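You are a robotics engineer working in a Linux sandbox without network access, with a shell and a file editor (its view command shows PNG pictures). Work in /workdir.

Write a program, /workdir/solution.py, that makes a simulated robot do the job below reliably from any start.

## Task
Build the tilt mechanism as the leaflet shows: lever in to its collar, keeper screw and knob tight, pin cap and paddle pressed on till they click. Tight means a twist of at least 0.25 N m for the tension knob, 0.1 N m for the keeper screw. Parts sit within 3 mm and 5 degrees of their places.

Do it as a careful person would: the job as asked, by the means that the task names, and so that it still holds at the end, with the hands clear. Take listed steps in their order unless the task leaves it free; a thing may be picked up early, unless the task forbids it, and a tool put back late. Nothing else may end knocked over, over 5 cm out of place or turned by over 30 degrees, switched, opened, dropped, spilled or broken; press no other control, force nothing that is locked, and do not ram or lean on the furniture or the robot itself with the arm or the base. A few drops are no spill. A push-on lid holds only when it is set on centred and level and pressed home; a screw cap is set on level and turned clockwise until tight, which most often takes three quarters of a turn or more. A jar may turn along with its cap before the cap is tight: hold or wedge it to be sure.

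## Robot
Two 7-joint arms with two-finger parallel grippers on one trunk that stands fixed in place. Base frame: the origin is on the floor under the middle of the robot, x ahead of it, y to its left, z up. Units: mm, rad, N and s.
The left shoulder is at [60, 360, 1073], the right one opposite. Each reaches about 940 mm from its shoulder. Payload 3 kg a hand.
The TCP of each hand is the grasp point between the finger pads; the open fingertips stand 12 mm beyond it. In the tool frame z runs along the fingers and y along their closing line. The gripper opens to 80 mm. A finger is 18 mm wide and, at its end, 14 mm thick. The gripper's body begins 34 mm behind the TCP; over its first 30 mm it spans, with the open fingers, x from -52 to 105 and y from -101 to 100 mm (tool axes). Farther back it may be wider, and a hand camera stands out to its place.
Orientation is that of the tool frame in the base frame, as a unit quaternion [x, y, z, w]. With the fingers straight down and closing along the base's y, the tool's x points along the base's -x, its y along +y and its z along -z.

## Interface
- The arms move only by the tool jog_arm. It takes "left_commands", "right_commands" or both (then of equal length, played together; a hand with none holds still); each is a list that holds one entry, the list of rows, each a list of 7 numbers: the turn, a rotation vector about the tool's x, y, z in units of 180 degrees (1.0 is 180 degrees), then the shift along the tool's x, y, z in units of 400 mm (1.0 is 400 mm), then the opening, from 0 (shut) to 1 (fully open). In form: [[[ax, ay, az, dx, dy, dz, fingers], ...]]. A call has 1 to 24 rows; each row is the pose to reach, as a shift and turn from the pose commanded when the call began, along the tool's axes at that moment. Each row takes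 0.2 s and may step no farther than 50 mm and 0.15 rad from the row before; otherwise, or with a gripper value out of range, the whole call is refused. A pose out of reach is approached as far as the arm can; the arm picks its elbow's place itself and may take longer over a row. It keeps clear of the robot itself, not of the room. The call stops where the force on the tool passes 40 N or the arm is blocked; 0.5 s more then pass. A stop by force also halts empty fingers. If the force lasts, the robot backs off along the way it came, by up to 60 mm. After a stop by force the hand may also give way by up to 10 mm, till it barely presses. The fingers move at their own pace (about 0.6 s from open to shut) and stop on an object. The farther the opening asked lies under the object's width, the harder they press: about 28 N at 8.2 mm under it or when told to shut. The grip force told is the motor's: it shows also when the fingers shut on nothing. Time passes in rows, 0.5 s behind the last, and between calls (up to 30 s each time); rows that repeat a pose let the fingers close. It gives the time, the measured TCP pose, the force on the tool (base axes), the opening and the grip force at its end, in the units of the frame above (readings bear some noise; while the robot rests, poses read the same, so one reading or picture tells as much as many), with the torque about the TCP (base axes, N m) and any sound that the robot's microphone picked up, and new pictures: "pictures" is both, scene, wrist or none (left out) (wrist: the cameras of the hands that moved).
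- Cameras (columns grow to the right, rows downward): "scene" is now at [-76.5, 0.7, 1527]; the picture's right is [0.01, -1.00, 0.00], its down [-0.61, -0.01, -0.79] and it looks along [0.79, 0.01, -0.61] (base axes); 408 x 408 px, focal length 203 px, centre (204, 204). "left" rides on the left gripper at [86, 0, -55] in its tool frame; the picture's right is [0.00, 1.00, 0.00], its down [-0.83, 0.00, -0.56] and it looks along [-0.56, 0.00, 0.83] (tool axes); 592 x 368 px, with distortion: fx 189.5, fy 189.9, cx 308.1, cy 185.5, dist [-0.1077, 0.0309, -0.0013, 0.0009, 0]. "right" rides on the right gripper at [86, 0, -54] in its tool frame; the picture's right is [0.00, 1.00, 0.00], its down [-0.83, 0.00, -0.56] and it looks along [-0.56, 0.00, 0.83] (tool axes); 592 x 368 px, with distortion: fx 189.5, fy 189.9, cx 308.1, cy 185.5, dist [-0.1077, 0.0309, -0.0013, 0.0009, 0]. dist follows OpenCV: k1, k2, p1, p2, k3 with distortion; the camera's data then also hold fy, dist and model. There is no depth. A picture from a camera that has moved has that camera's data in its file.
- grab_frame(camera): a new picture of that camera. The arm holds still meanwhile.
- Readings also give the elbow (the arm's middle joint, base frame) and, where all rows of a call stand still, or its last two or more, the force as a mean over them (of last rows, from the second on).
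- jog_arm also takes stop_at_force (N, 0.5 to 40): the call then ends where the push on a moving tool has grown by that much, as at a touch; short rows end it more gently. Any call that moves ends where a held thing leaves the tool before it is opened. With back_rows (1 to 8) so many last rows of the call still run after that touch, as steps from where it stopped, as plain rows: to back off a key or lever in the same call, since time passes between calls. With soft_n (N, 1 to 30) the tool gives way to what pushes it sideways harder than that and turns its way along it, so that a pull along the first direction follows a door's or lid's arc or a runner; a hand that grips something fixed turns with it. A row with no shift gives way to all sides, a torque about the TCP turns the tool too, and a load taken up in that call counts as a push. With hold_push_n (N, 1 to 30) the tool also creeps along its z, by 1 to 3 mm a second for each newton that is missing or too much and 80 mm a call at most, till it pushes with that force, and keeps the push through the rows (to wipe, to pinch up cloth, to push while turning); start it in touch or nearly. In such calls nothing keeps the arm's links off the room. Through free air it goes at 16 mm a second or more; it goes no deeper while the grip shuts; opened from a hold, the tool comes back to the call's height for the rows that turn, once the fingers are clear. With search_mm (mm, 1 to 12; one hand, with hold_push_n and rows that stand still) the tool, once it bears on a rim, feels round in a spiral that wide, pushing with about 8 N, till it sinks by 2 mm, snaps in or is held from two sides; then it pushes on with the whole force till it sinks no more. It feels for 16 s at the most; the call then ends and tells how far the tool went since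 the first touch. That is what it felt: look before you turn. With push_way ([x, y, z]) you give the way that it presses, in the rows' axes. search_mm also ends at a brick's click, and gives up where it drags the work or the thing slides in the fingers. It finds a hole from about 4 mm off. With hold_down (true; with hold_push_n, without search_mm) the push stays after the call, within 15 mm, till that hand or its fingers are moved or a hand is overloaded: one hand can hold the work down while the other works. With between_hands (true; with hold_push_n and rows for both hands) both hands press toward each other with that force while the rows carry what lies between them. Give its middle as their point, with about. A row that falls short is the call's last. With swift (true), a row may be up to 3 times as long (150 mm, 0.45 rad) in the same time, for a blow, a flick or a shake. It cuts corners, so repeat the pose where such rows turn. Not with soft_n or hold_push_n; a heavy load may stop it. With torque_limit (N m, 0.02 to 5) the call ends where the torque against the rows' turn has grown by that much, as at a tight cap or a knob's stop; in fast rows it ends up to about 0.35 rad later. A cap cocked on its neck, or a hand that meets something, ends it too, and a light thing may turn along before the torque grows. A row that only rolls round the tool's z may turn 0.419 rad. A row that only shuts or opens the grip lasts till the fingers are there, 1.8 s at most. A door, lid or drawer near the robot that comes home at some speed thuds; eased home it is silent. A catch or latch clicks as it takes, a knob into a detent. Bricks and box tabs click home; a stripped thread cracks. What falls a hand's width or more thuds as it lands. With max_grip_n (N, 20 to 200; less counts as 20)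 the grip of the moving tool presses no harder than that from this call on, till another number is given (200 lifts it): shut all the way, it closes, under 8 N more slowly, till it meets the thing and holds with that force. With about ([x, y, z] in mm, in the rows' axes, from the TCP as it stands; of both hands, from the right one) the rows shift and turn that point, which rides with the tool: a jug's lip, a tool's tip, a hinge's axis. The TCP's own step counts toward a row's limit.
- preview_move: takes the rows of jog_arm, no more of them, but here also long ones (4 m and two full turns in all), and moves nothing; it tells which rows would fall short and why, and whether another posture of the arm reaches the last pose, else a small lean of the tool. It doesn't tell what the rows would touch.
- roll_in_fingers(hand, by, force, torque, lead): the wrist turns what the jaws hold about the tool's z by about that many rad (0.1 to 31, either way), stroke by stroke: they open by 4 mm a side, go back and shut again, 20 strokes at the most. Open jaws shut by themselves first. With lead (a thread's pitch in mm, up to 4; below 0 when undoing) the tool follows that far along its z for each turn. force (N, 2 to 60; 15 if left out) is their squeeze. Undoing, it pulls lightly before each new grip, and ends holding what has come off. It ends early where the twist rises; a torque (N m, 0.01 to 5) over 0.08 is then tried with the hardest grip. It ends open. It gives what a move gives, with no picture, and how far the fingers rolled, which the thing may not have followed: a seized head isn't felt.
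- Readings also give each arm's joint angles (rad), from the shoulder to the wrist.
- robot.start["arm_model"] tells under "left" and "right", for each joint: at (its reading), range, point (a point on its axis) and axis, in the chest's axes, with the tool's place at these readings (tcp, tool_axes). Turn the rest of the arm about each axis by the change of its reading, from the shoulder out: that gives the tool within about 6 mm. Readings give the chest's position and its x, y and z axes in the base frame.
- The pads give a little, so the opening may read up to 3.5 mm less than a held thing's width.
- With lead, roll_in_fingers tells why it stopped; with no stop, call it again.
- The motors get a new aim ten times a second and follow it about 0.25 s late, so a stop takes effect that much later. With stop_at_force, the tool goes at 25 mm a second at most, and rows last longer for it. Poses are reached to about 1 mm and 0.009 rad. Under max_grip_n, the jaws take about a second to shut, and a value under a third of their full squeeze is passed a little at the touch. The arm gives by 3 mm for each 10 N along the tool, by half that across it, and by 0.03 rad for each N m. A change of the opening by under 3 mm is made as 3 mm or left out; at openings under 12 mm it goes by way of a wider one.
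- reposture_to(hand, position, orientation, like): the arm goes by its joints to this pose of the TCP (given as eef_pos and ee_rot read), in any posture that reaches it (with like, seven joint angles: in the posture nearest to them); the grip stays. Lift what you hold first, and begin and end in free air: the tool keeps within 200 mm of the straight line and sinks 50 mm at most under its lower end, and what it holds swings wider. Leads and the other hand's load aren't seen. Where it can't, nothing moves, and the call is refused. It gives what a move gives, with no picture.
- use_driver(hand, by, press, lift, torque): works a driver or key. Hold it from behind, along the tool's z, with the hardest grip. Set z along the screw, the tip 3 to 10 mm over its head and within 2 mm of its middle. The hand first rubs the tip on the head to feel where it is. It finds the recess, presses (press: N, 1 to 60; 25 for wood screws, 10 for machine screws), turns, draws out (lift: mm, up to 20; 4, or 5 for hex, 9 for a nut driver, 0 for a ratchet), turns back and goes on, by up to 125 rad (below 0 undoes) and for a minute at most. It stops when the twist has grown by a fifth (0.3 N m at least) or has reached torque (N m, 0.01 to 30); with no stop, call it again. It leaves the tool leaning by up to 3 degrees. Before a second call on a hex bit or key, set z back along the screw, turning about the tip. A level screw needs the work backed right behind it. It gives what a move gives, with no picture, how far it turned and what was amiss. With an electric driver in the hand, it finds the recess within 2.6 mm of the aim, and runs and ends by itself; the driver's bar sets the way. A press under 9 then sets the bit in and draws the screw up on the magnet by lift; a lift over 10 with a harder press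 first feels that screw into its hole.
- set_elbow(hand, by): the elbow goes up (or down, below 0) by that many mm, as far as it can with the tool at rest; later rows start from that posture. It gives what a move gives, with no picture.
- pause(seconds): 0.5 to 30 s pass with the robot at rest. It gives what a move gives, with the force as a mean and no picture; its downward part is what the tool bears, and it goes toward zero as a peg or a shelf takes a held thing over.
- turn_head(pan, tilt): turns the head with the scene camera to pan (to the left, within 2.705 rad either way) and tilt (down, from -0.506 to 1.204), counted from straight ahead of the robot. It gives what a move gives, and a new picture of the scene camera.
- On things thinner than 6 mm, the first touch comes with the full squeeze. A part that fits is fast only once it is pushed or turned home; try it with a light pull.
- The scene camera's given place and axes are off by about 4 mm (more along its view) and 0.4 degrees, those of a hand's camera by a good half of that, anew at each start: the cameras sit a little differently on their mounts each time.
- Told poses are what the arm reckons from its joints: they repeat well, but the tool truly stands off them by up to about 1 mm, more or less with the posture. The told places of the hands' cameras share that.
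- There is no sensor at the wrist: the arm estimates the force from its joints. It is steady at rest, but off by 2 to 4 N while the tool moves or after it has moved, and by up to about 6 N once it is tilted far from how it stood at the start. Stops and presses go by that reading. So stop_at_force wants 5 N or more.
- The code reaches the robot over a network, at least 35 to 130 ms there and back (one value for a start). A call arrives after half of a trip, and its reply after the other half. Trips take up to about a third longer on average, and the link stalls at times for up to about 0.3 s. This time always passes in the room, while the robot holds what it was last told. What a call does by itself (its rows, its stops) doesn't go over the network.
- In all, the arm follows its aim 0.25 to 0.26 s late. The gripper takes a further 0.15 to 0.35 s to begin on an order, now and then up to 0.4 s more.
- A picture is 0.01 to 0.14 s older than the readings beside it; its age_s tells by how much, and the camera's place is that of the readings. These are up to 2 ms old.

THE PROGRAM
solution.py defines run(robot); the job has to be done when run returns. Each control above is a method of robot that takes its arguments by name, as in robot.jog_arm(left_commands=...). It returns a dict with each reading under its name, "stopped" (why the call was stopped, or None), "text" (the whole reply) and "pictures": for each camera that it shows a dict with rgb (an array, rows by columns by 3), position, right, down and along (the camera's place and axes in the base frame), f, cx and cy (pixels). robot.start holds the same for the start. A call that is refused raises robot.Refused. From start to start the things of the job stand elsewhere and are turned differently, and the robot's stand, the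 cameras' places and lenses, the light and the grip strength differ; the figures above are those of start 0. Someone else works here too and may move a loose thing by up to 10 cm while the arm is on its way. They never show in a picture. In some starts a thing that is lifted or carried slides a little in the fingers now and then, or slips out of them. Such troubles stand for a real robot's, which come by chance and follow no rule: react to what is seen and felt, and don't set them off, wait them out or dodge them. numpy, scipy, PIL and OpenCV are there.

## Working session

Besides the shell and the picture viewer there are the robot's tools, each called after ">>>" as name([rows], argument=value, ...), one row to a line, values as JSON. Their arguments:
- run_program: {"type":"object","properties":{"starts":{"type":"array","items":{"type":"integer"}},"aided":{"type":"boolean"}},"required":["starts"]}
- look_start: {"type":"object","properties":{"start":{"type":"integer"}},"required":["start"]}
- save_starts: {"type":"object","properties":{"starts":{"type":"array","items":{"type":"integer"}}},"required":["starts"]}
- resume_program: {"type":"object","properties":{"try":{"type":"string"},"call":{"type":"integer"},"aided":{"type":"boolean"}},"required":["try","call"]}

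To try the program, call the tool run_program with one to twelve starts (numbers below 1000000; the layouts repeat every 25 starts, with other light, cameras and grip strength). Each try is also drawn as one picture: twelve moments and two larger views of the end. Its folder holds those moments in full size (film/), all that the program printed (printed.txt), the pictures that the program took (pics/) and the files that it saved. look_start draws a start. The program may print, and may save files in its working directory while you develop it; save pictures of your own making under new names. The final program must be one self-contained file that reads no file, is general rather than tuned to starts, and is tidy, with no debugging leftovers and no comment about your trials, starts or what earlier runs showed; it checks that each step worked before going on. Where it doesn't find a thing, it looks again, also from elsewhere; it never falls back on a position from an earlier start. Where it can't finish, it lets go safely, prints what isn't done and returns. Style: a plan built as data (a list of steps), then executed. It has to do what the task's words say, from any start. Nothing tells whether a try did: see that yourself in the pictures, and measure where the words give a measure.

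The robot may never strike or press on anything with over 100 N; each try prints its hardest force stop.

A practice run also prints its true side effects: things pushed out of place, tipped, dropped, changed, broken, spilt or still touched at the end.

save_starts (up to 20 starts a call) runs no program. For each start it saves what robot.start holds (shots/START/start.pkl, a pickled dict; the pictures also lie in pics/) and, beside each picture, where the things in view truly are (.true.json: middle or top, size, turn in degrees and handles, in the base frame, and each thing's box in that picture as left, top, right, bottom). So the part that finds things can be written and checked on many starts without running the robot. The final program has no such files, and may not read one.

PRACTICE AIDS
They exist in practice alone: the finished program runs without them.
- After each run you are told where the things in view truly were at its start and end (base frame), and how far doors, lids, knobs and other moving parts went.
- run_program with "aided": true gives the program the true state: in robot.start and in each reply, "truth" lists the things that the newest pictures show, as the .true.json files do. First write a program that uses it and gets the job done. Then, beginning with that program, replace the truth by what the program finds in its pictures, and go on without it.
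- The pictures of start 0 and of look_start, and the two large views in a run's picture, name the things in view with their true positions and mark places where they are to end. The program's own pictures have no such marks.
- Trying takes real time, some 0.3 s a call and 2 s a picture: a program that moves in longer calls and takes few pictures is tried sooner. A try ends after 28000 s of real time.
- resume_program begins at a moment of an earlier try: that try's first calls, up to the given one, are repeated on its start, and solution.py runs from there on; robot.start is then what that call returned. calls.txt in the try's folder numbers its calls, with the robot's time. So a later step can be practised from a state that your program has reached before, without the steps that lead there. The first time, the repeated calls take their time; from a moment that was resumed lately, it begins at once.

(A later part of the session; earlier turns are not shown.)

```bash
cd /workdir; cat src/c_camera.py src/c_camera2.py
```

```text
# ---------------------------------------------------------------- pictures and edge fitting

class Shot:
    """One picture of a hand's camera, with where it was taken from."""

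    def __init__(self, picture, hand):
        self.rgb = np.asarray(picture["rgb"], np.float32)
        self.smooth = cv2.GaussianBlur(self.rgb, (0, 0), 0.6)
        self.focal = np.array([picture["f"], picture["fy"]])
        self.centre = np.array([picture["cx"], picture["cy"]])
        self.dist = np.array(picture["dist"], float)
        self.told = shift(picture["position"])
        axes = np.column_stack([picture["right"], picture["down"], picture["along"]])
        self.told[:3, :3] = Rotation.from_matrix(axes).as_matrix()
        self.hand, self.tool, self.opening = hand, hand.pose, hand.opening
        self.blockers = [(hand.shape(), hand.pose)]

    @property
    def camera(self):
        return self.told @ twist(self.hand.mount)

    def carried(self, move):
        """The same picture as if everything in it had been moved."""
        other = copy.copy(self)
        other.told, other.tool = move @ self.told, move @ self.tool
        other.blockers = [(shape, move @ pose) for shape, pose in self.blockers]
        return other

    def _distort(self, x, y):
        k1, k2, p1, p2, k3 = self.dist
        r2 = np.minimum(x * x + y * y, 5)
        k = 1 + r2 * (k1 + r2 * (k2 + r2 * k3))
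        return np.stack([x * k + 2 * p1 * x * y + p2 * (r2 + 2 * x * x), y * k + p1 * (r2 + 2 * y * y) + 2 * p2 * x * y], -1)

    def project(self, points):
        c = apply(inv(self.camera), points)
        depth = np.maximum(c[..., 2], 1e-3)
        return self._distort(c[..., 0] / depth, c[..., 1] / depth) * self.focal + self.centre

    def rays(self, pixels):
        goal = (np.asarray(pixels, float) - self.centre) / self.focal
        xy = goal.copy()
        for _ in range(12):
            xy += goal - self._distort(xy[..., 0], xy[..., 1])
        return unit(np.concatenate([xy, np.ones_like(xy[..., :1])], -1) @ self.camera[:3, :3].T)

    def sees(self, points, blockers=()):
        """Which points lie inside the picture and behind none of the blockers."""
        u, v = self.project(points).T
        seen = (u > 4) & (v > 4) & (u < self.rgb.shape[1] - 5) & (v < self.rgb.shape[0] - 5)
        eye = self.camera[:3, 3]
        for shape, pose in [*self.blockers, *blockers]:
            if seen.any():
                back = inv(pose)
                solids = shape if shape is not self.blockers[0][0] else shape.front
                seen[seen] = ~solids.hides(apply(back, points[seen]), apply(back, eye), 1.2)
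        return seen

    def sample(self, image, pixels, method=cv2.INTER_LINEAR):
        grid = np.asarray(pixels, np.float32).reshape(-1, 2)
        rows = -(-len(grid) // 4096)
        padded = np.resize(grid, (rows, min(len(grid), 4096), 2))
        values = cv2.remap(image, padded[..., 0], padded[..., 1], method, borderMode=cv2.BORDER_REPLICATE)
        return values.reshape(-1, *image.shape[2:])[:len(grid)].reshape(*np.shape(pixels)[:-1], *image.shape[2:])

    def outline(self, shape, pose, blockers=(), everything=False):
        """The model's visible edge points, their pixels and the edges' normals in the picture."""
        points, tangents = shape.edges(apply(inv(pose), self.camera[:3, 3]))
        points, tangents = apply(pose, points), tangents @ pose[:3, :3].T
        if not everything:
            seen = self.sees(points, blockers)
            points, tangents = points[seen], tangents[seen]
        pixels = self.project(points)
        along = unit(self.project(points + 0.1 * tangents) - pixels)
        return points, pixels, along[:, ::-1] * (-1, 1)

    def match(self, shape, pose, reach, blockers=(), everything=False):
        """Looks across each model edge for the picture's edge.

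        Returns the points, the pixels that each moves across its edge per mm, the edge's offset and its weight.
        """
        points, pixels, normals = self.outline(shape, pose, blockers, everything)
        if not len(points):
            return points, points, np.zeros(0), np.zeros(0)
        steps = np.arange(-reach - 1, reach + 1.01, 0.5)
        across = pixels[:, None] + normals[:, None] * steps[:, None]
        along = (normals[:, ::-1] * (1, -1))[:, None]
        profile = sum(self.sample(self.smooth, across + k * along, cv2.INTER_CUBIC) for k in (-1, 0, 1)) / 3
        slope, steps = norm(profile[:, 2:] - profile[:, :-2]), steps[1:-1]
        middle = slope[:, 1:-1]
        peaks = (middle > slope[:, :-2]) & (middle >= slope[:, 2:])
        merit = peaks * np.sqrt(middle) * np.exp(-0.85 * (steps[1:-1] / reach) ** 2)
        i, j = np.arange(len(points)), merit.argmax(1) + 1
        a, b, c = slope[i, j - 1], slope[i, j], slope[i, j + 1]
        offsets = steps[j] + np.clip(0.25 * (a - c) / np.minimum(a - 2 * b + c, -1e-6), -0.5, 0.5)
        gains = np.stack([((self.project(points + 0.1 * axis) - pixels) * normals).sum(1) * 10 for axis in np.eye(3)], 1)
        return points, gains, offsets, np.clip((b - 5) / 20, 0, 1) * peaks.any(1)


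def leverage(points, gains, axes):
    """Pixels per mm of shift and per degree of turn about the axes of a pose."""
    turning = np.cross(points - axes[:3, 3], gains) * np.pi / 180
    return np.hstack([gains @ axes[:3, :3], turning @ axes[:3, :3]])


def robust_step(jacobian, offsets, weights, slack, so_far, reach):
    """A least-squares step that disregards outliers and is drawn back by the slack; also its covariance."""
    prior, step = 1 / np.maximum(np.asarray(slack, float), 1e-4) ** 2, np.zeros(len(slack))
    for width in (0.6, 0.4, 0.3, 0.25, 0.25):
        w = weights / (1 + ((offsets - jacobian @ step) / (max(reach, 1.6) * width)) ** 2) ** 2
        spread = np.linalg.inv(jacobian.T @ (jacobian * w[:, None]) + np.diag(prior))
        step = spread @ (jacobian.T @ (w * offsets) - prior * so_far)
    return step, spread


@dataclass
class Fit:
    pose: np.ndarray
    support: float  # the share of the visible edge that the pictures confirm
    count: int
    spread: np.ndarray


def fit(shape, pose, shots, slack, reaches=(4, 3, 2, 1.5), blockers=(), axes=None):
    """Moves a model onto its edges in the shots. slack: how far it may shift along and turn about the axes."""
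    axes = shift(apply(pose, shape.corners.mean(0))) if axes is None else axes
    delta, now = np.zeros(6), pose
    for reach in reaches:
        points, gains, offsets, weights = map(np.concatenate, zip(*(s.match(shape, now, reach, blockers) for s in shots)))
        jacobian = leverage(points, gains, axes @ shift(delta[:3]))
        step, spread = robust_step(jacobian, offsets, weights, slack, delta, reach)
        delta = delta + step
        now = axes @ twist(delta) @ inv(axes) @ pose
    support = (weights * np.exp(-((offsets - jacobian @ step) / 0.7) ** 2)).sum() / max(len(weights), 1)
    return Fit(now, support, len(weights), np.sqrt(np.diag(spread)))


def find_pads(hand, shots):
    """A first value of how the camera sits on its mount, from where the dark pads show."""
    grid = np.arange(-5, 5.1, 0.5)
    trials = np.array([(x, y, z) for z in np.arange(-4.5, 4.6, 1.5) for x in grid for y in grid])
    merit = np.zeros(len(trials))
    hand.mount = np.zeros(6)
    for shot in shots:
        points, pixels, normals = shot.outline(pad_marks(shot.opening), shot.tool, everything=True)
        middles = np.outer(np.sign(apply(inv(shot.tool), points)[:, 1]), (0, shot.opening / 2 + 4, 0)) + Z
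        normals = normals * np.sign(((pixels - shot.project(apply(shot.tool, middles))) * normals).sum(1))[:, None]
        moved = shot.project(points - (trials @ shot.camera[:3, :3].T)[:, None])
        tone = cv2.GaussianBlur(np.log(shot.rgb.mean(2) + 15), (0, 0), 1)
        merit += np.tanh(2 * (shot.sample(tone, moved + normals) - shot.sample(tone, moved - normals))).mean(1)
    hand.mount[:3] = trials[merit.argmax()]


def calibrate(hand, shots, plate=None):
    """Refines the camera's mount from the pads and, if given, from the plate, whose refined pose is returned."""
    slack, delta = np.array([2, 2, 2, 0.25, 0.25, 0.25, 5, 5, 5, 0.05, 0.05, 2]), np.zeros(6)
    for reach in (2.5, 2, 1.5, 1.5):
        blocks = []
        for shot in shots:
            points, gains, offsets, weights = shot.match(pad_marks(shot.opening), shot.tool, reach, everything=True)
            blocks.append((np.c_[-leverage(points, gains, shot.camera), 0 * gains, 0 * gains], offsets, weights * 8 / len(shots)))
            if plate is not None:
                now = plate @ twist(delta)
                points, gains, offsets, weights = shot.match(SHAPES["plate"], now, reach)
                blocks.append((np.c_[-leverage(points, gains, shot.camera), leverage(points, gains, now)], offsets, weights * 0.3))
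        step, _ = robust_step(*map(np.concatenate, zip(*blocks)), slack, np.r_[hand.mount, delta], reach)
        hand.mount, delta = hand.mount + step[:6], delta + step[6:]
    return None if plate is None else plate @ twist(delta)


# ---------------------------------------------------------------- finding things

CELL = 2.5


def ramp(value, low, high):
    return np.clip((value - low) / (high - low), 0, 1)


def cells(low, high):
    return np.stack(np.meshgrid(np.arange(low[0], high[0], CELL), np.arange(low[1], high[1], CELL), indexing="ij"), -1)


def beyond(board, points):
    """How far the points lie outside the board's outline."""
    return (np.abs(apply(inv(board), points)[..., :2]) - (175, 450)).max(-1)


def floor(board, points, margin=0):
    """The height of the board or the table under the points."""
    return np.where(beyond(board, points) < margin, BOARD, TABLE)


class Evidence:
    """The colours in some shots, leaving out the pixels that known things explain."""

    def __init__(self, shots, board=None, blockers=()):
        self.shots, self.board, self.blockers, self.layers = shots, board, blockers, {}

    def colours(self, shot, colour):
        """For each pixel how much it looks like the colour, measured against the board's wood, and if it counts."""
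        height, width = shot.rgb.shape[:2]
        spread = lambda values: cv2.resize(np.float32(values).reshape(height // 4, width // 4), (width, height))
        eye, rays = shot.camera[:3, 3], shot.rays(np.mgrid[1.5:width:4, 1.5:height:4].T.reshape(-1, 2))
        counts = shot.sees(eye + 1000 * rays, self.blockers)
        red, green, blue = np.moveaxis(np.log((shot.smooth + 10) / (shot.hand.wood + 10)), 2, 0)
        if colour == "wood":
            return np.dstack([ramp(red - blue, -0.3, -0.15) * ramp(green, -0.9, -0.6), spread(counts) ** 2])
        behind = eye + rays * (TABLE - eye[2]) / np.minimum(rays[:, 2:], -0.01)
        table = spread((apply(inv(self.board), behind)[:, :2] > (-218, -595)).all(1)) * (blue - red < 0.75)
        behind = eye + rays * (BOARD - eye[2]) / np.minimum(rays[:, 2:], -0.01)
        bare = np.uint8(np.where(table > 0.5, shot.rgb[..., 2], shot.hand.wood[2]))
        around = np.log((cv2.medianBlur(bare, 17 if colour == "speck" else 125) + 10.0) / (shot.hand.wood[2] + 10))
        on_board = spread(beyond(self.board, behind)) < -3
        grey = ramp(blue - red, 0.05, 0.22) * np.maximum(on_board, ramp(around - blue, 0.1, 0.3))
        plain = ramp(green - red, -0.3, -0.1)
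        like = {"grey": np.maximum(grey, ramp(-green, 0.6, 1)) * plain,
                "dark": np.maximum(grey * ramp(-green, 0, 0.3), ramp(-green, 0.5, 0.9)) * plain,
                "speck": np.maximum(grey * on_board, ramp(np.abs(around - blue), 0.05, 0.25)) * ramp(green - red, -0.08, -0.02),
                "red": ramp(red + blue - 2 * green, 0.3, 0.6),
                "orange": ramp(red - blue, 0.25, 0.55) * ramp(green - blue, 0, 0.15)}[colour]
        return np.dstack([like, spread(counts) ** 2 * table])

    def agreement(self, colour, points):
        """How much the shots agree that the points have the colour; near shots count most."""
        if colour not in self.layers:
            self.layers[colour] = [np.float32(self.colours(shot, colour)) for shot in self.shots]
        total = weights = 0
        for shot, layers in zip(self.shots, self.layers[colour]):
            values = shot.sample(layers, shot.project(points))
            weight = values[..., 1] * (300 / np.maximum(norm(points - shot.camera[:3, 3]), 200)) ** 3
            total, weights = total + weight * values[..., 0], weights + weight
        return np.float32(total / (weights + 0.15))

    def painted(self, name, pose):
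        """How well the inside of a part at this pose has the part's colours."""
        shares = []
        for colour, low, high in PARTS[name].paints:
            points = SHAPES[name].between(low, high)
            shares.append(self.agreement(colour, apply(pose, 0.8 * points + 0.2 * points.mean(0))).mean())
        return np.mean(shares)

    def candidates(self, name, rest, ground, count):
        """The likeliest poses of a part that rests in the given way somewhere on the ground."""
        shape = SHAPES[name]
        radius = (norm(apply(rest, shape.corners)[:, :2]).max() // CELL + 4) * CELL
        around = cells((-radius, -radius), (radius + 1, radius + 1))
        headings = np.zeros(1) if PARTS[name].spin < 180 and abs(rest[2, 2]) > 0.99 else np.arange(0, 360, 7.5 if radius > 70 else 20)
        slices = []
        for colour, low, high in PARTS[name].paints:
            heights = apply(rest, shape.between(low, high))[:, 2]
            for share in (0.03, 0.48, 0.95) if np.ptp(heights) > 12 and abs(rest[2, 2]) > 0.9 else (0.48,):
                height = heights.min() + share * np.ptp(heights)
                points = np.dstack([around, around[..., :1] * 0 + height]).reshape(-1, 3)
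                slices.append((self.agreement(colour, ground + height * Z) ** 2, points, low, high))
        scores = np.zeros((len(headings), *ground.shape[:2]), np.float32)
        for score, yaw in zip(scores, headings):
            local = [(apply(inv(turn(Z, yaw) @ rest), points), low, high) for _, points, low, high in slices]
            away = np.array([np.max([shape.distance(p), low - p[:, 2], p[:, 2] - high], 0) for p, low, high in local])
            inside, halo = away < 0.3, (away > 2) & (away < 7)
            for (seen, *_), kernel in zip(slices, inside / inside.sum() - 0.7 * halo / halo.sum()):
                score += cv2.filter2D(seen, -1, np.float32(kernel).reshape(around.shape[:2]), borderType=cv2.BORDER_CONSTANT)
        index = np.indices(scores.shape, sparse=True)
        for _ in range(count):
            k, i, j = np.unravel_index(scores.argmax(), scores.shape)
            yield shift(ground[i, j]) @ turn(Z, headings[k]) @ rest
            alike = np.abs((headings - headings[k] + 180) % 360 - 180) < 50
            scores[alike[index[0]] & (np.hypot(index[1] - i, index[2] - j) * CELL < max(0.4 * radius, 10))] = -9

    def examine(self, name, pose):
        """Fits a part near the pose; at the board's edge it may lean. The support then weighs its colours too."""
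        shape, middle = SHAPES[name], apply(pose, SHAPES[name].middle)
        shots = sorted(self.shots, key=lambda s: norm(s.camera[:3, 3] - middle) + 999 * ~s.sees(middle[None], self.blockers)[0])
        outside = beyond(self.board, apply(pose, shape.corners))
        poses, slack = [pose], (4, 4, 0.5, 0.3, 0.3, 8)
        if outside.min() < 2 and outside.max() > -2 and shape.size.max() < 100:
            out = unit([beyond(self.board, middle + axis) - beyond(self.board, middle) for axis in np.eye(3)])
            edge = (middle - out * beyond(self.board, middle)) * (1, 1, 0) + BOARD * Z
            level = shift(0, 0, BOARD - apply(pose, shape.corners)[:, 2].min()) @ pose
            poses, slack = [pose, about(level, edge, turn(np.cross(Z, out), 19))], (4, 4, 3, 8, 8, 8)
        reaches = (6, 4, 3, 2, 1.5) if shape.size.max() > 30 else (3, 2, 1.5, 1.5)
        best = max((fit(shape, pose, shots[:4], slack, reaches, self.blockers) for pose in poses), key=lambda f: f.support)
        best.support *= ramp(self.painted(name, best.pose), -0.1, 0.6) * ramp(best.count, 0, 30)
        return best

    def search(self, name, centre, radius):
        """The best places of a part within the radius of the centre, best first."""
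        part, (x, y) = PARTS[name], self.board[:2, 3]
        xy = cells(np.maximum(centre[:2] - radius, (x - 225, y - 580)), np.minimum(centre[:2] + radius, (x + 195, y + 580)))
        ground = np.dstack([xy, floor(self.board, np.dstack([xy, xy[..., :1]]))])
        fits = [] if part.cradle is None else [self.examine(name, self.board @ part.cradle)]
        for rest in part.rests:
            if max((f.support for f in fits), default=0) < 0.4 or name == "screw":
                fits += [self.examine(name, pose) for pose in self.candidates(name, rest, ground, 12 if name == "screw" else 5)]
        return sorted(fits, key=lambda f: -f.support)


def find_board(shots):
    xy = cells((450, -750), (1070, 850))
    ground = np.dstack([xy, np.full(xy.shape[:2], BOARD)])
    wood = Evidence(shots).agreement("wood", ground)
    best = cv2.blur(wood, (int(900 / CELL), int(350 / CELL)), borderType=cv2.BORDER_CONSTANT).argmax()
    pose = shift(ground.reshape(-1, 3)[best])
    return fit(SHAPES["board"], pose, shots, (8, 8, 0, 0, 0, 2), (8, 6, 4, 3, 2, 1.5), axes=pose)
```

```bash
cd /workdir; cat src/d_hand.py src/e_bench.py; cat dev/build.sh
```

```text
# ---------------------------------------------------------------- arms

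class Arm:
    """The kinematics of one arm, for many postures at once."""

    def __init__(self, model, chest):
        self.at, self.limits = np.array(model["at"]), np.array(model["range"])
        self.limits[3, 0] = max(self.limits[3, 0], 0.5)
        self.axes, self.points = unit(model["axis"]) @ chest[:3, :3].T, apply(chest, model["point"])
        self.tool = shift(model["tcp"])
        self.tool[:3, :3] = Rotation.from_matrix(np.array(model["tool_axes"]).T).as_matrix()
        self.tool = chest @ self.tool
        self.shoulder = self.points[0]
        self.cross = np.array([np.cross(np.eye(3), axis) for axis in self.axes])

    def forward(self, joints):
        """The tool's poses, and the joints' axes and points."""
        n = len(joints)
        rotation, origin = np.tile(np.eye(3), (n, 1, 1)), np.zeros((n, 3))
        axes, points = np.zeros((n, 7, 3)), np.zeros((n, 7, 3))
        for j, k in enumerate(self.cross):
            t = (joints[:, j] - self.at[j])[:, None, None]
            axes[:, j], points[:, j] = rotation @ self.axes[j], rotation @ self.points[j] + origin
            rotation = rotation @ (np.eye(3) + np.sin(t) * k + (1 - np.cos(t)) * (k @ k))
            origin = points[:, j] - rotation @ self.points[j]
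        poses = np.tile(np.eye(4), (n, 1, 1))
        poses[:, :3, :3], poses[:, :3, 3] = rotation, origin
        return poses @ self.tool, axes, points

    def solve(self, goals, seeds, rounds=30):
        """Joint angles for the goals, found from the seeds, and whether each goal is reached."""
        joints = np.array(np.broadcast_to(seeds, (len(goals), 7)), float)
        low, high = self.limits[:, 0] + 0.04, self.limits[:, 1] - 0.04
        for _ in range(rounds):
            poses, axes, points = self.forward(joints)
            error = np.c_[(goals[:, :3, 3] - poses[:, :3, 3]) / 300,
                          np.radians(rotvec(goals[:, :3, :3] @ poses[:, :3, :3].transpose(0, 2, 1)))]
            if norm(error).max() < 1e-3:
                break
            jacobian = np.concatenate([np.cross(axes, poses[:, None, :3, 3] - points) / 300, axes], 2).transpose(0, 2, 1)
            ease = np.tile([1, 1, 0.35, 1, 1, 1, 1], (len(goals), 1))
            for _ in range(2):
                eased = (jacobian * ease[:, None]).transpose(0, 2, 1)
                step = (eased @ np.linalg.solve(jacobian @ eased + 1e-3 * np.eye(6), error[..., None]))[..., 0]
                ease = ease * ~(((joints <= low) & (step < 0)) | ((joints >= high) & (step > 0)))
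            step *= np.minimum(1, 0.4 / np.maximum(np.abs(step).max(1), 1e-9))[:, None]
            joints = np.clip(joints + step, low, high)
        return joints, norm(error) < 4e-3

    def links(self, joints):
        """Points along the forearm and the wrist of each posture; the arm is about 60 mm thick around them."""
        points = self.forward(joints)[2]
        return np.stack([points[:, 3] + share * (points[:, 4] - points[:, 3]) for share in np.linspace(0.2, 1, 7)], 1)

    def awkward(self, joints):
        room = np.minimum(joints - self.limits[:, 0], self.limits[:, 1] - joints)
        cost = (np.maximum(1 - room / 0.45, 0) ** 2).sum(1) * 4 + np.maximum(np.abs(joints[:, 2]) - 0.3, 0) * 2
        return cost + 0.1 * np.abs(joints[:, 6]) + 0.2 * np.abs(joints[:, 4])

    def strain(self, goals):
        """For each goal how awkward its easiest posture is (infinite if there is none), and that posture."""
        goals = np.array(goals)
        seeds = [(0.2, 0.4, 0.1, 1.6, 0, 1.1, roll) for roll in (0.4, -2.2)]
        joints, reached = self.solve(np.concatenate([goals] * len(seeds)), np.repeat(seeds, len(goals), 0))
        cost = np.where(reached, self.awkward(joints), np.inf).reshape(len(seeds), -1)
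        return cost.min(0), joints.reshape(len(seeds), -1, 7)[cost.argmin(0), np.arange(len(goals))]


class Hand:
    """One arm's gripper and camera, and the plain motions."""

    shapes = {}

    def __init__(self, robot, name):
        self.robot, self.name, self.side = robot, name, 1 if name == "left" else -1
        chest = shift(robot.start["chest position"])
        chest[:3, :3] = np.array(robot.start["chest axes"]).T
        self.arm = Arm(robot.start["arm_model"][name], chest)
        self.mount, self.wood = np.zeros(6), np.array([185.0, 157, 117])
        self.other = self.held = self.hold = None  # held: a part's name; hold: its pose in the tool's frame
        self.read(robot.start)
        self.aim, self.asked = self.pose, min(self.opening, 80)
        self.lens = inv(self.pose) @ Shot(robot.start["pictures"][name], self).told

    def read(self, reply):
        self.pose = shift(reply[self.name + "_eef_pos"])
        self.pose[:3, :3] = Rotation.from_quat(reply[self.name + "_ee_rot"]).as_matrix()
        self.opening, self.joints = reply[self.name + "_opening"], np.array(reply[self.name + "_joint angles"])
        self.force, self.moment = np.array(reply[self.name + "_force"]), np.array(reply[self.name + "_moment"])

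    def call(self, control, **arguments):
        reply = getattr(self.robot, control)(**arguments)
        self.read(reply)
        self.other.read(reply)
        return reply

    def shape(self, opening=None):
        key = int(round(self.opening if opening is None else opening))
        if key not in self.shapes:
            self.shapes[key] = gripper_shape(key)
            self.shapes[key].front = copy.copy(self.shapes[key])
            self.shapes[key].front.solids = self.shapes[key].solids[:5]
        return self.shapes[key]

    def look(self):
        return Shot(self.robot.grab_frame(camera=self.name)["pictures"][self.name], self)

    def rows(self, poses, openings=None, partner=None, **options):
        """Runs through the poses, one a row, till they are done or a call is stopped. partner: the other hand's."""
        jobs = [(self, poses, openings or [self.asked] * len(poses))]
        jobs += [(self.other, partner, [self.other.asked] * len(poses))] if partner else []
        for first in range(0, len(poses), 24):
            commands, last = {}, min(first + 24, len(poses)) - 1
            for hand, goals, widths in jobs:
                steps = [inv(hand.aim) @ goal for goal in goals[first:last + 1]]
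                rows = [[*(rotvec(step) / 180), *(step[:3, 3] / 400), np.clip(width / 80, 0, 1)]
                        for step, width in zip(steps, widths[first:])]
                commands[hand.name + "_commands"] = [np.array(rows).tolist()]
            reply = self.call("jog_arm", **commands, **options)
            ended = reply["stopped"] or self.miss(poses[last]) > 5 or {"soft_n", "hold_push_n"} & set(options)
            for hand, goals, widths in jobs:
                hand.aim, hand.asked = hand.pose if ended else goals[last], widths[last]
            if ended:
                break
        return reply

    def route(self, goals, step=40, degrees=7.5, start=None):
        """Rows along straight lines through the goals."""
        poses, last = [], self.aim if start is None else start
        for goal in goals:
            n = max(norm(goal[:3, 3] - last[:3, 3]) / step, norm(rotvec(inv(last) @ goal)) / degrees, 1)
            poses += [blend(last, goal, share) for share in np.linspace(0, 1, int(np.ceil(n)) + 1)[1:]]
            last = goal
        return poses

    def sweep(self, start, goal):
        """Rows along a straight line, with the wrist rolling the way that its joints allow."""
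        leaning = swing(start[:3, 2], goal[:3, 2])
        lean, roll = rotvec(leaning), heading(inv(leaning @ start) @ goal)
        rolls = np.array([roll, roll - 360 * np.sign(roll)])

        def between(roll, share):
            pose = turn(lean, norm(lean) * share) @ start @ turn(Z, roll * share)
            pose[:3, 3] = start[:3, 3] + share * (goal[:3, 3] - start[:3, 3])
            return pose

        joints, cost = self.joints, np.abs(rolls) / 360
        for share in np.linspace(0, 1, 9):
            joints, reached = self.arm.solve(np.array([between(r, share) for r in rolls]), joints, 12)
            cost += 10 * ~reached + self.arm.awkward(joints) * (1 if share == 1 else 0.3)
        roll = rolls[cost.argmin()]
        n = int(max(norm(goal[:3, 3] - start[:3, 3]) / 40, (norm(lean) + abs(roll)) / 8)) + 1
        return [between(roll, share) for share in np.linspace(0, 1, n + 1)[1:]]

    def line(self, *goals, step=40, rest=0, **options):
        return self.rows(self.route(goals, step) + [goals[-1]] * rest, **options)

    def miss(self, goal):
        """How far the tool is from the goal; a degree counts as 1 mm."""
        return max(norm(goal[:3, 3] - self.pose[:3, 3]), norm(rotvec(inv(self.pose) @ goal)))

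    def settle(self, goal, within=0.3):
        for _ in range(4):
            if self.miss(goal) < within:
                break
            self.aim = self.pose
            if self.line(goal, step=15, rest=1)["stopped"]:
                break

    def fingers(self, opening, **options):
        return self.rows([self.aim] * 3, [opening] * 3, **options)


# ---------------------------------------------------------------- the bench: where things are, and the ways between them

class Bench:
    """What is known of the table, and motions that keep clear of it."""

    def __init__(self, robot):
        self.hands = self.left, self.right = Hand(robot, "left"), Hand(robot, "right")
        self.left.other, self.right.other = self.right, self.left
        self.poses = {}  # the board and the loose things
        self.mounted = {}  # the parts on the plate, in its frame

    def pose(self, name):
        for hand in self.hands:
            if hand.held == name:
                return hand.pose @ hand.hold
        return self.poses["plate"] @ self.mounted[name] if name in self.mounted else self.poses[name]

    def things(self, *but):
        names = [*self.poses, *self.mounted, *(hand.held for hand in self.hands if hand.held)]
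        return [(SHAPES[name], self.pose(name)) for name in names if name not in but]

    def floor(self, points, margin=0):
        """The height of the board or the table under the points."""
        x, y = np.abs(apply(inv(self.poses["board"]), points)).T[:2]
        return np.where((x < 175 + margin) & (y < 450 + margin), BOARD, TABLE)

    def cloud(self, hand, *but):
        """Points on everything that the hand must not meet."""
        other = hand.other
        things = self.things(hand.held, *but) + [(other.shape(), other.pose)]
        arm = other.arm.links(other.joints[None])[0][:, None] + 60 * unit(np.indices((3, 3, 3)).reshape(3, -1).T - 1)
        return np.vstack([apply(pose, shape.cloud) for shape, pose in things] + [arm.reshape(-1, 3)])

    def gap(self, shape, pose, cloud, floor=True):
        """The room between a shape and the cloud, up to 40 mm."""
        near = apply(inv(pose), cloud)
        near = near[((near > shape.corners.min(0) - 40) & (near < shape.corners.max(0) + 40)).all(1)]
        corners = apply(pose, shape.corners)
        above = (corners[:, 2] - floor(self.poses["board"], corners, 3)).min() if floor else 40
        return min(shape.distance(near).min() if len(near) else 40, above, 40)

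    def room(self, hand, tool, cloud):
        """The room around a hand and its load."""
        gap = self.gap(hand.shape(), tool, cloud)
        return min(gap, self.gap(SHAPES[hand.held], tool @ hand.hold, cloud)) if hand.held else gap

    def rate(self, hand, ways, opening, cloud, costs, tight=1.0):
        """The index and the cost of the best of several ways, each a list of poses of the tool."""
        ends = [way[0] for way in ways] + [way[-1] for way in ways]
        strain, joints = hand.arm.strain(ends)
        costs = np.array(costs, float) + strain.reshape(2, -1).max(0)
        links = hand.arm.links(joints[:len(ways)])
        shape, best, least = hand.shape(opening), None, np.inf
        for i in np.argsort(costs):
            if costs[i] - 0.3 >= least:
                break
            over = links[i][links[i][:, 0] > 460]
            if (over[:, 2] < BOARD + 75).any() or norm(cloud[::3, None] - links[i][-3:]).min() < 75:
                continue
            gaps = []
            for tool in ways[i]:
                corners = apply(tool, shape.corners)
                gaps.append(self.gap(shape, tool, cloud, False) if (corners[:, 2] > floor(self.poses["board"], corners, 3) + 0.3).all() else -9)
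                if gaps[-1] < tight:
                    break
            cost = costs[i] + 4 / max(min(gaps), 0.5) - 0.01 * np.mean(gaps) if min(gaps) >= tight else np.inf
            if cost < least:
                best, least = i, cost
        return best, least

    def follow(self, hand, poses, cloud):
        """Runs through rows: quickly in the open, and slowly and by feel where they near something."""
        gaps = [self.room(hand, pose, cloud) for pose in [hand.aim, *poses]]
        close = [min(a, b) < 20 for a, b in zip(gaps, gaps[1:])]
        first = 0
        while first < len(poses):
            last = next((i for i in range(first, len(poses)) if close[i] != close[first]), len(poses))
            reply = hand.rows(poses[first:last], **({"stop_at_force": 12} if close[first] else {}))
            if reply["stopped"] or hand.miss(poses[last - 1]) > 5:
                raise Trouble(f"the {hand.name} hand did not get through: {reply['stopped'] or 'out of reach'}")
            first = last

    def travel(self, hand, goal):
        """Goes to the goal, rising on the way as far as is needed to pass over things."""
        cloud, start = self.cloud(hand), hand.aim
        ends = [(pose[:3, 3], self.room(hand, pose, cloud) - 1.5) for pose in (start, goal)]
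        wanted = lambda pose: min(20, *(room + 0.1 * norm(pose[:3, 3] - end) for end, room in ends))
        raised = lambda pose, z: shift(0, 0, max(z - pose[2, 3], 0)) @ pose
        best, most = None, -np.inf
        for z in min(start[2, 3], goal[2, 3]) + np.arange(0, 330, 22):
            a, b = raised(start, z), raised(goal, z)
            poses = hand.route([a], 20) + hand.sweep(a, b) + hand.route([goal], 20, start=b)
            spare = min(self.room(hand, pose, cloud) - wanted(pose) for pose in poses)
            if spare > most + 1:
                best, most = poses, spare
            if spare >= -1:
                break
        if most < -10:
            raise Trouble(f"the {hand.name} hand has no free way")
        self.follow(hand, best, cloud)

    def park(self, hand):
        self.travel(hand, shift(470, 420 * hand.side, 1040) @ DOWN)
#!/bin/sh
# build.sh [extra files]: concatenates src/*.py and the extras into solution.py
cd /workdir; cat src/*.py "$@" > solution.py; python3 -m py_compile solution.py
```

```bash
cd /workdir; cat dev/lab.py dev/off.py dev/offshot.py dev/surv.py dev/t4.py dev/exp12.py
```

```text
import pickle, os, re, time
np.set_printoptions(precision=1,suppress=True,linewidth=170)
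NAMES={'mechanism plate':'plate','rubber stop':'stop','rocker housing':'housing','pivot pin':'pin','tension spring':'spring','spring sleeve':'sleeve','spring washer':'washer','height lever':'lever','lever keeper':'keeper','short gas lift':'gas lift','pin cap':'cap','tension knob':'knob','height paddle':'paddle','cross screwdriver':'screwdriver','keeper screw':'screw'}
def setup(robot):
    if 'arm_model' not in robot.start or 'left' not in robot.start.get('pictures',{}) or 'right' not in robot.start.get('pictures',{}):
        st=int(re.search(r'start(\d+)',os.getcwd()).group(1))
        s0=pickle.load(open(f'/workdir/shots/{st}/start.pkl','rb'))
        class R: start=s0
        L,Rr=Hand(R,'left'),Hand(R,'right')
        for h in (L,Rr): h.robot=robot; h.read(robot.start); h.aim=h.pose; h.asked=h.opening if robot.start[h.name+'_grasp_force']<5 else 0
    else: L,Rr=Hand(robot,'left'),Hand(robot,'right')
    L.other,Rr.other=Rr,L
    return L,Rr
def truth(robot,cam='scene'):
    r=robot.grab_frame(camera=cam); t=r['truth']
    t=t['things'] if isinstance(t,dict) else t
    return {NAMES.get(x['name'],x['name']):x for x in t}
def tp(t,*names):
    for n in names:
        if n in t: print('  T',n,{k:v for k,v in t[n].items() if k not in('name','box','size')})
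def flat(x): return shift(*x['centre'][:2],x['foot_top_z'][0])@turn(Z,x['yaw']+90)
def up(x): return shift(*x['centre'][:2],x['foot_top_z'][0])
def rep(tag,h,r):
    t=r['text']; extra=' | '.join(l for l in t.split('\n') if not re.match(r'(clock|left_|right_|chest|head|left joints|right joints|truth|stops so far)',l))
    extra=extra.replace("the commanded pose now lies on the row's line, as far along as the tool got","").replace("the force on the tool changed by as much as was asked","touch")
    print(tag,'pos',h.pose[:3,3],'F',h.force,'M',(h.moment*100).round(0),'open',h.opening,r[h.name+'_grasp_force'],'|',extra[:420])
def go(h,goal,z=930):
    a=shift(0,0,max(z-h.pose[2,3],0))@h.pose; b=shift(0,0,max(z-goal[2,3],0))@goal
    r=h.rows(h.route([a])+h.sweep(a,b)+h.route([goal],start=b))
    if h.miss(goal)>3: rep('MISS %.1f'%h.miss(goal),h,r); print(h.joints)
    return r
def grab(h,tool,width,back=40,z=930,**o):
    h.asked=min(width+16,80)
    go(h,tool@shift(0,0,-back),z); r=h.line(tool,step=15,stop_at_force=10); 
    if r['stopped']: rep('grab stopped',h,r)
    h.settle(tool,0.6); r=h.fingers(0,**o); rep('grip',h,r)
def START(): return int(re.search(r'start(\d+)',os.getcwd()).group(1))
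def mounts(L,R,save=False):
    f=f'/workdir/tmp/mount{START()}.pkl'
    if save: pickle.dump((L.mount,R.mount),open(f,'wb'))
    else: L.mount,R.mount=pickle.load(open(f,'rb'))
def view(h,target,az,el,dist):
    tool=turn(Z,az)@turn(Y,el-56)@DOWN; cam=tool@h.lens
    return shift(np.array(target)-cam[:3,2]*dist-cam[:3,3])@tool
def show(tag,f,ref=None):
    p=f.pose if ref is None else inv(ref)@f.pose
    print('  fit',tag,p[:3,3].round(2).tolist(),rotvec(p).round(2).tolist(),'sup %.2f n %d'%(f.support,f.count))
def seeplate(shots,P,on=(),extra=(),slack=(3,3,3,0,0,1.5)):
    f=fit(SHAPES['plate'],P,shots,slack,axes=P,blockers=[(SHAPES[n],P@SEATS[n]) for n in on]+list(extra)); show('plate',f)
    return f.pose
def park(h): go(h,shift(480,420*h.side,1050)@DOWN)
def tpose(n,x):
    c=np.array(x['centre'])
    if n=='keeper': return flat(x)@turn(Z,180)
    if n in('plate','housing'): return flat(x)
    if x['tilt']<5 and n!='screwdriver': return up(x)
    L=SHAPES[n].corners[:,2].max()
    z={'pin':Y,'lever':-Y,'gas lift':-Y,'paddle':-Y,'screwdriver':Y}.get(n)
    if z is None:
        a=np.radians(x['tilt']); z=np.array([0,np.sin(a),np.cos(a)]) if n!='screw' else Y
    return frame(z,c-z*L/2)
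def bench(robot,on=(),b=100):
    B=Bench.__new__(Bench); B.hands=B.left,B.right=setup(robot); mounts(*B.hands)
    t=truth(robot)
    import glob,json
    for f in glob.glob('/workdir/shots/%d/pics/*.true.json'%(START() if 'start' in os.getcwd() else 19)):
        for x in json.load(open(f))['things']: t.setdefault(NAMES.get(x['name'],x['name']),x)
    B.mounted={n:SEATS[n] for n in on}
    B.poses={n:tpose(n,x) for n,x in t.items() if n in SHAPES and n not in on}
    B.poses['board']=B.poses['surroundings']=shift(760,b,749)
    print('missing',[n for n in SHAPES if n not in B.poses and n not in on])
    return B
def clamp(z,pitch,out=0): return shift(out,0,z)@turn(Y,pitch)@DOWN
SP=[turn(Z,a) for a in range(0,360,15)]
def pick(B,h,n,G,width,spins=SP,squeeze=0,slack=(3,3,0.3,0,0,0),**o):
    op=min(width+14,80)
    tools=[B.pose(n)@s@G for s in spins]
    i,c=B.rate(h,[[shift(0,0,d)@t for d in (0,20,50)] for t in tools],op,B.cloud(h),np.zeros(len(tools))); print('pick',n,i,c)
    h.asked=op; B.travel(h,shift(0,0,50)@tools[i]); s=h.look()
    f=fit(SHAPES[n],B.pose(n),[s],slack,blockers=B.things(n)); show(n,f,shift(B.pose(n)[:3,3])); B.poses[n]=f.pose
    tool=f.pose@spins[i]@G
    r=h.line(tool,stop_at_force=8)
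    if r['stopped']: rep('pick stopped',h,r)
    r=h.fingers(squeeze,**o); rep('grip',h,r)
    h.held,h.hold=n,inv(h.pose)@B.poses.pop(n)@spins[i]
    h.line(shift(0,0,25)@h.aim,step=12)
def aim(B,h,n,lead,spins=SP,op=None,slack=(1,.3,.5,.2,.4,.2),lo=0):
    P=B.poses['plate']; seats=[P@SEATS[n]@s for s in spins]
    i,c=B.rate(h,[[s@shift(0,0,d)@inv(h.hold) for d in (lo,(lo+lead)/2,lead)] for s in seats],op or h.opening+6,B.cloud(h),np.zeros(len(seats)),-1); print('place',n,i,c)
    B.travel(h,seats[i]@shift(0,0,lead)@inv(h.hold)); s=h.look()
    f=fit(SHAPES[n],B.pose(n),[s],slack,axes=h.pose,blockers=B.things(n)); show('held '+n,f,B.pose(n)); h.hold=inv(h.pose)@f.pose
    f=fit(SHAPES['plate'],P,[s],(2,2,1,0,0,1),axes=P,blockers=B.things('plate')); show('plate',f)
    B.poses['plate']=shift(0,0,749-f.pose[2,3])@f.pose
    seat=B.poses['plate']@SEATS[n]@spins[i]
    return lambda d,x=0,y=0: seat@shift(x,y,d)@inv(h.hold)
def depth(h,at): 
    return (inv(at(0)@h.hold)@h.pose@h.hold)[:3,3]
def drop(B,h,op,back=40):
    n=h.held; B.mounted[n]=inv(B.poses['plate'])@B.pose(n); h.held=None
    h.fingers(op); h.line(h.aim@shift(0,0,-back),stop_at_force=10)
def ttp(robot,B,cam,*names):
    t=truth(robot,cam); tp(t,'plate'); P=flat(t['plate']) if 'plate' in t else B.poses['plate']
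    for n in names:
        if n in t: print('  T',n,'in plate',apply(inv(P),t[n]['centre']),'tilt',t[n]['tilt'],'yaw',t[n]['yaw'],t[n]['foot_top_z'],{k:v for k,v in t[n].items() if k not in('name','box','size','centre','tilt','yaw','foot_top_z')})
I4=[np.eye(4)]
def seat(B,h,at,tag,lo=-3,f=6):
    r=h.line(at(lo),step=5,stop_at_force=f); rep('%s %s'%(tag,depth(h,at)),h,r); return r

_call=Hand.call
def logged(self,control,**a):
    r=_call(self,control,**a)
    if 'runs' in os.getcwd():
        with open('log.txt','a') as f: f.write('%.1f %s %s %s | %s\n'%(r['clock'],self.name,control,{k:v for k,v in a.items() if 'commands' not in k},' | '.join(l for l in r['text'].split('\n') if not re.match(r'(clock|left_|right_|chest|head|truth)',l))))
    return r
Hand.call=logged
def heard(r): return [l for l in r['text'].split('\n') if 'heard' in l]
def poke(B,h,F):
    G=[s@turn(Y,p)@DOWN@shift(9.2*np.sign(p),0,-12.4) for p in (-55,-40,40,55) for s in SP]
    i,c=B.rate(h,[[F@shift(0,0,d)@g for d in (4,10,20)] for g in G],0,B.cloud(h),np.zeros(len(G)),0); print('poke',i,c)
    h.asked=0; B.travel(h,F@shift(0,0,20)@G[i]); r=h.line(F@shift(0,0,-4)@G[i],step=5,stop_at_force=5); rep('touch %s'%apply(inv(F)@h.pose@inv(G[i]),(0,0,0)),h,r)
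def press(L,R,d,levels=(8,13,18,23,28,32,36)):
    for target in levels:
        goals=[shift(k*d*np.clip((t+k*h.force@d)/2.4,0,6))@h.aim for h,k,t in ((R,1,target),(L,-1,target-2))]
        r=R.rows([blend(R.aim,goals[0],.5),goals[0]],partner=[blend(L.aim,goals[1],.5),goals[1]])
        print('press',target,R.force@d,L.force@d,R.pose[:3,3],L.pose[:3,3],r['stopped'],heard(r))
        if heard(r) or r['stopped']: break
    R.rows([R.pose],partner=[L.pose]); return heard(r)
"""offline bench: exec(open('dev/off.py').read())"""
import glob,json
exec(''.join(open(f).read() for f in sorted(glob.glob('/workdir/src/*.py')))+open('/workdir/dev/lab.py').read())
def offtruth(st):
    t={}
    for f in glob.glob(f'/workdir/shots/{st}/pics/*.true.json'):
        for x in json.load(open(f))['things']: t[NAMES.get(x['name'],x['name'])]=x
    return t
def offbench(st,on=(),plate=None):
    class Rb: start=pickle.load(open(f'/workdir/shots/{st}/start.pkl','rb'))
    B=Bench(Rb); t=offtruth(st)
    B.poses={n:tpose(n,x) for n,x in t.items() if n in SHAPES and n not in on}; B.mounted={n:SEATS[n] for n in on}
    b=t['pin']['centre'][1]-321
    B.poses['board']=B.poses['surroundings']=shift(760,b,749)
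    if plate is not None: B.poses['plate']=plate
    for h in B.hands: sethand(h,shift(470,420*h.side,1040)@DOWN)
    return B
def sethand(h,p):
    h.pose=h.aim=p; h.joints=h.arm.strain([p])[1][0]
def why(B,h,tool,op):
    c,q=h.arm.strain([tool]); print('strain',c,q.round(2).tolist(),'links',h.arm.links(q)[0][-1])
    sh=h.shape(op)
    for n in [*B.poses,*B.mounted]:
        if n==h.held: continue
        g=B.gap(sh,tool,apply(B.pose(n),SHAPES[n].cloud),False)
        if g<15: print('   ',n,round(g,1))
    print('    other',B.gap(sh,tool,apply(h.other.pose,h.other.shape().cloud),False),'floor',(apply(tool,sh.corners)[:,2]-B.floor(apply(tool,sh.corners),3)).min())
class Mock:
    """ideal kinematic robot for dry runs"""
    class Refused(Exception): pass
    def __init__(s,st):
        s.start=pickle.load(open(f'/workdir/shots/{st}/start.pkl','rb')); s.h={n:Hand(s,n) for n in('left','right')}; s.t=0; s.n=0; s.width=None
    def reply(s,stopped=None):
        r={'stopped':stopped,'text':'','clock':s.t,'pictures':{},'truth':[]}; s.n+=1
        for n,h in s.h.items():
            r.update({n+'_eef_pos':h.pose[:3,3],n+'_ee_rot':Rotation.from_matrix(h.pose[:3,:3]).as_quat(),n+'_opening':h.opening,n+'_joint angles':h.joints,n+'_force':[0,0,0],n+'_moment':[0,0,0],n+'_grasp_force':0})
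        return r
    def jog_arm(s,left_commands=None,right_commands=None,**o):
        for n,c in (('left',left_commands),('right',right_commands)):
            if not c: continue
            h=s.h[n]; base=last=h.pose; assert len(c[0])<=24
            for row in c[0]:
                row=np.array(row); p=base@twist(np.r_[row[3:6]*400,row[:3]*180]); d=inv(last)@p; rv=rotvec(d)
                assert norm(d[:3,3])<=50.01 and (norm(rv)<=8.6 or (norm(rv[:2])<1e-3 and norm(rv)<=24)),(d,rv)
                s.t+=max(.2,norm(d[:3,3])/25) if 'stop_at_force' in o else .2
                q,ok=h.arm.solve(p[None],h.joints); h.joints=q[0]; last=p; h.pose=p if ok[0] else h.arm.forward(q)[0][0]
            h.opening=row[6]*80 if row[6]>0 else (s.width() if s.width else 10)
        s.t+=.6; return s.reply()
    def grab_frame(s,camera):
        r=s.reply(); p=dict(s.start['pictures'][camera])
        if camera!='scene':
            c=s.h[camera].pose@s.h[camera].lens; p.update(position=c[:3,3],right=c[:3,0],down=c[:3,1],along=c[:3,2])
        r['pictures']={camera:p}; return r
    def __getattr__(s,k):
        if k in('use_driver','pause','roll_in_fingers'): return lambda **a: s.reply('the twist' if k!='pause' else None)
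        raise AttributeError(k)
def dry(file,st,plate=None,hands=None):
    g=globals(); exec(open(file).read(),g); M=Mock(st); t=offtruth(st)
    t.setdefault('screw',{'centre':[798,-340,753],'tilt':76,'yaw':-9,'foot_top_z':[749,759]})
    if plate: t['plate'].update(centre=[*plate[:2],790],yaw=plate[2]-90)
    for n,h in M.h.items(): sethand(h,shift(470,420*h.side,1040)@DOWN if not hands or n not in hands else hands[n])
    def setup(robot):
        L,R=Hand(M,'left'),Hand(M,'right'); L.other,R.other=R,L
        for h in (L,R): h.read(M.reply()); h.aim=h.pose
        return L,R
    g.update(setup=setup,truth=lambda *a:t,mounts=lambda *a:None,fit=lambda sh,p,*a,**k:Fit(p,1,1,np.zeros(6)),show=lambda *a:None,tp=lambda *a:None,ttp=lambda *a:None,rep=lambda *a:None)
    run(M); print('dry ok',M.t,M.n)
"""load saved pictures as Shots: exec after off.py"""
from PIL import Image, ImageDraw
class FakeHand:
    shapes={}
    shape=Hand.shape
def loadshot(path,mount=None,opening=80):
    path=path.replace('.png','').replace('.json','')
    d=json.load(open(path+'.json')); d['rgb']=np.array(Image.open(path+'.png').convert('RGB'))
    h=FakeHand(); h.mount=np.zeros(6) if mount is None else mount; h.opening=opening
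    c=shift(d['position']); c[:3,:3]=Rotation.from_matrix(np.column_stack([d['right'],d['down'],d['along']])).as_matrix()
    lens=shift(86,0,-54.5); lens[:3,:3]=Rotation.from_matrix(np.array([[0,1,0],[-.829,0,-.559],[-.559,0,.829]]).T).as_matrix()
    h.pose=c@inv(lens)
    return Shot(d,h)
def overlay(s,items,centre=None,half=30,sc=8,gamma=.6,blockers=(),rot=True):
    if centre is None: x0=y0=0; H,W=s.rgb.shape[:2]
    else:
        c=s.project(np.array([centre],float))[0]; x0,y0=int(c[0])-half,int(c[1])-half; H=W=2*half
    M=np.array([[sc,0,-(x0-.5)*sc-.5],[0,sc,-(y0-.5)*sc-.5]],float)
    im=cv2.warpAffine((255*(s.rgb/255)**gamma).astype(np.uint8),M,(int(W*sc),int(H*sc)),flags=cv2.INTER_CUBIC)
    for k,(sh,p) in enumerate(items):
        _,px,_=s.outline(sh,p,blockers)
        for q in px@M[:,:2].T+M[:,2]: cv2.circle(im,(int(round(q[0])),int(round(q[1]))),1 if sc>3 else 0,[(0,255,0),(255,0,255),(0,255,255),(255,255,0)][k%4],-1)
    return im[::-1,::-1].copy() if rot else im
def save(ims,cols,out):
    h=max(i.shape[0] for i in ims);w=max(i.shape[1] for i in ims)
    M=np.zeros((h*(-(-len(ims)//cols)),w*cols,3),np.uint8)
    for k,i in enumerate(ims): M[k//cols*h:k//cols*h+i.shape[0],k%cols*w:k%cols*w+i.shape[1]]=i
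    Image.fromarray(M).save(out)
"""survey data helpers: exec after off.py/offshot.py"""
def loadsurvey(st):
    import glob
    class Rb: start=pickle.load(open(f'/workdir/shots/{st}/start.pkl','rb'))
    B=Bench(Rb); H={h.name:h for h in B.hands}
    shots=[Shot(Rb.start['pictures'][h.name],h) for h in B.hands]; T=offtruth(st)
    for d in pickle.load(open(sorted(glob.glob(f'/workdir/runs/02[67]_start{st}/survey.pkl'))[-1],'rb')):
        h=H[d['hand']]; h.pose,h.opening=d['pose'],d['opening']; shots.append(Shot(d['pic'],h))
        for x in d['truth'] or []: T[NAMES.get(x['name'],x['name'])]=x
    return B,shots,T
exec(open('dev/off.py').read()); exec(open('dev/offshot.py').read()); exec(open('dev/surv.py').read())
import sys
np.set_printoptions(precision=1)
for st in map(int,sys.argv[1:]):
    B,shots,T=loadsurvey(st); t0=time.time()
    for h in B.hands: find_pads(h,[s for s in shots if s.hand is h][:3])
    B.poses['board']=B.poses['surroundings']=bp=find_board(shots).pose
    g=apply(bp,np.array([(x,y,0) for x in range(-160,161,10) for y in range(-430,431,10)]))
    for h in B.hands: h.wood=np.median(np.vstack([s.sample(s.smooth,s.project(g[s.sees(g)])) for s in shots if s.hand is h]),0)
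    line=''
    for n in PARTS:
        sh=SHAPES[n]; ev=Evidence(shots,bp,B.things()); out=ev.search(n,bp[:3,3],999); f=out[0]; B.poses[n]=f.pose
        m=apply(f.pose,sh.middle); x=T.get(n)
        other=[o for o in out[1:] if norm(apply(o.pose,sh.middle)-m)>8 or angle(o.pose[:3,2],f.pose[:3,2])>60 or (n in('plate','housing','keeper') and angle(o.pose[:3,0],f.pose[:3,0])>30)]
        e=m-x['centre'] if x else m
        ye=(heading(f.pose)-heading(tpose(n,x))+180)%360-180 if n in('plate','housing','keeper') else 0
        te=angle(f.pose[:3,2],Z)-x['tilt'] if x and n!='screwdriver' else 0
        bad=norm(e)>4.5 or abs(ye)>3 or abs(te)>6
        line+='%s %d/%d '%(n[:4],100*f.support,100*other[0].support if other else 0)
        if bad: print('  !!',st,n,e,'yaw %.1f tilt %.0f sup %.2f paint %.2f'%(ye,te,f.support,ev.painted(n,f.pose)),x and x['centre'],x and x['tilt'])
    print(st,line,'%.0fs'%(time.time()-t0))

def run(robot):
    B=Bench(robot); L,R=B.hands; out=[]
    def snap(h):
        r=robot.grab_frame(camera=h.name); out.append(dict(hand=h.name,pic=r['pictures'][h.name],pose=h.pose,opening=h.opening,truth=r.get('truth')))
    for h,places in ((L,((630,170),(740,200),(750,440),(630,460))),(R,((630,-70),(740,-100),(750,-340),(630,-360)))):
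        for k,(x,y) in enumerate(places):
            r=h.line(shift(x,y,925)@turn(Y,0 if x<700 else 12)@DOWN); snap(h); print(h.name,round(h.miss(h.aim),1),r['stopped'])
        r=h.fingers(0); print('grip',r[h.name+'_grasp_force'])
    pickle.dump(out,open('survey.pkl','wb'))
```

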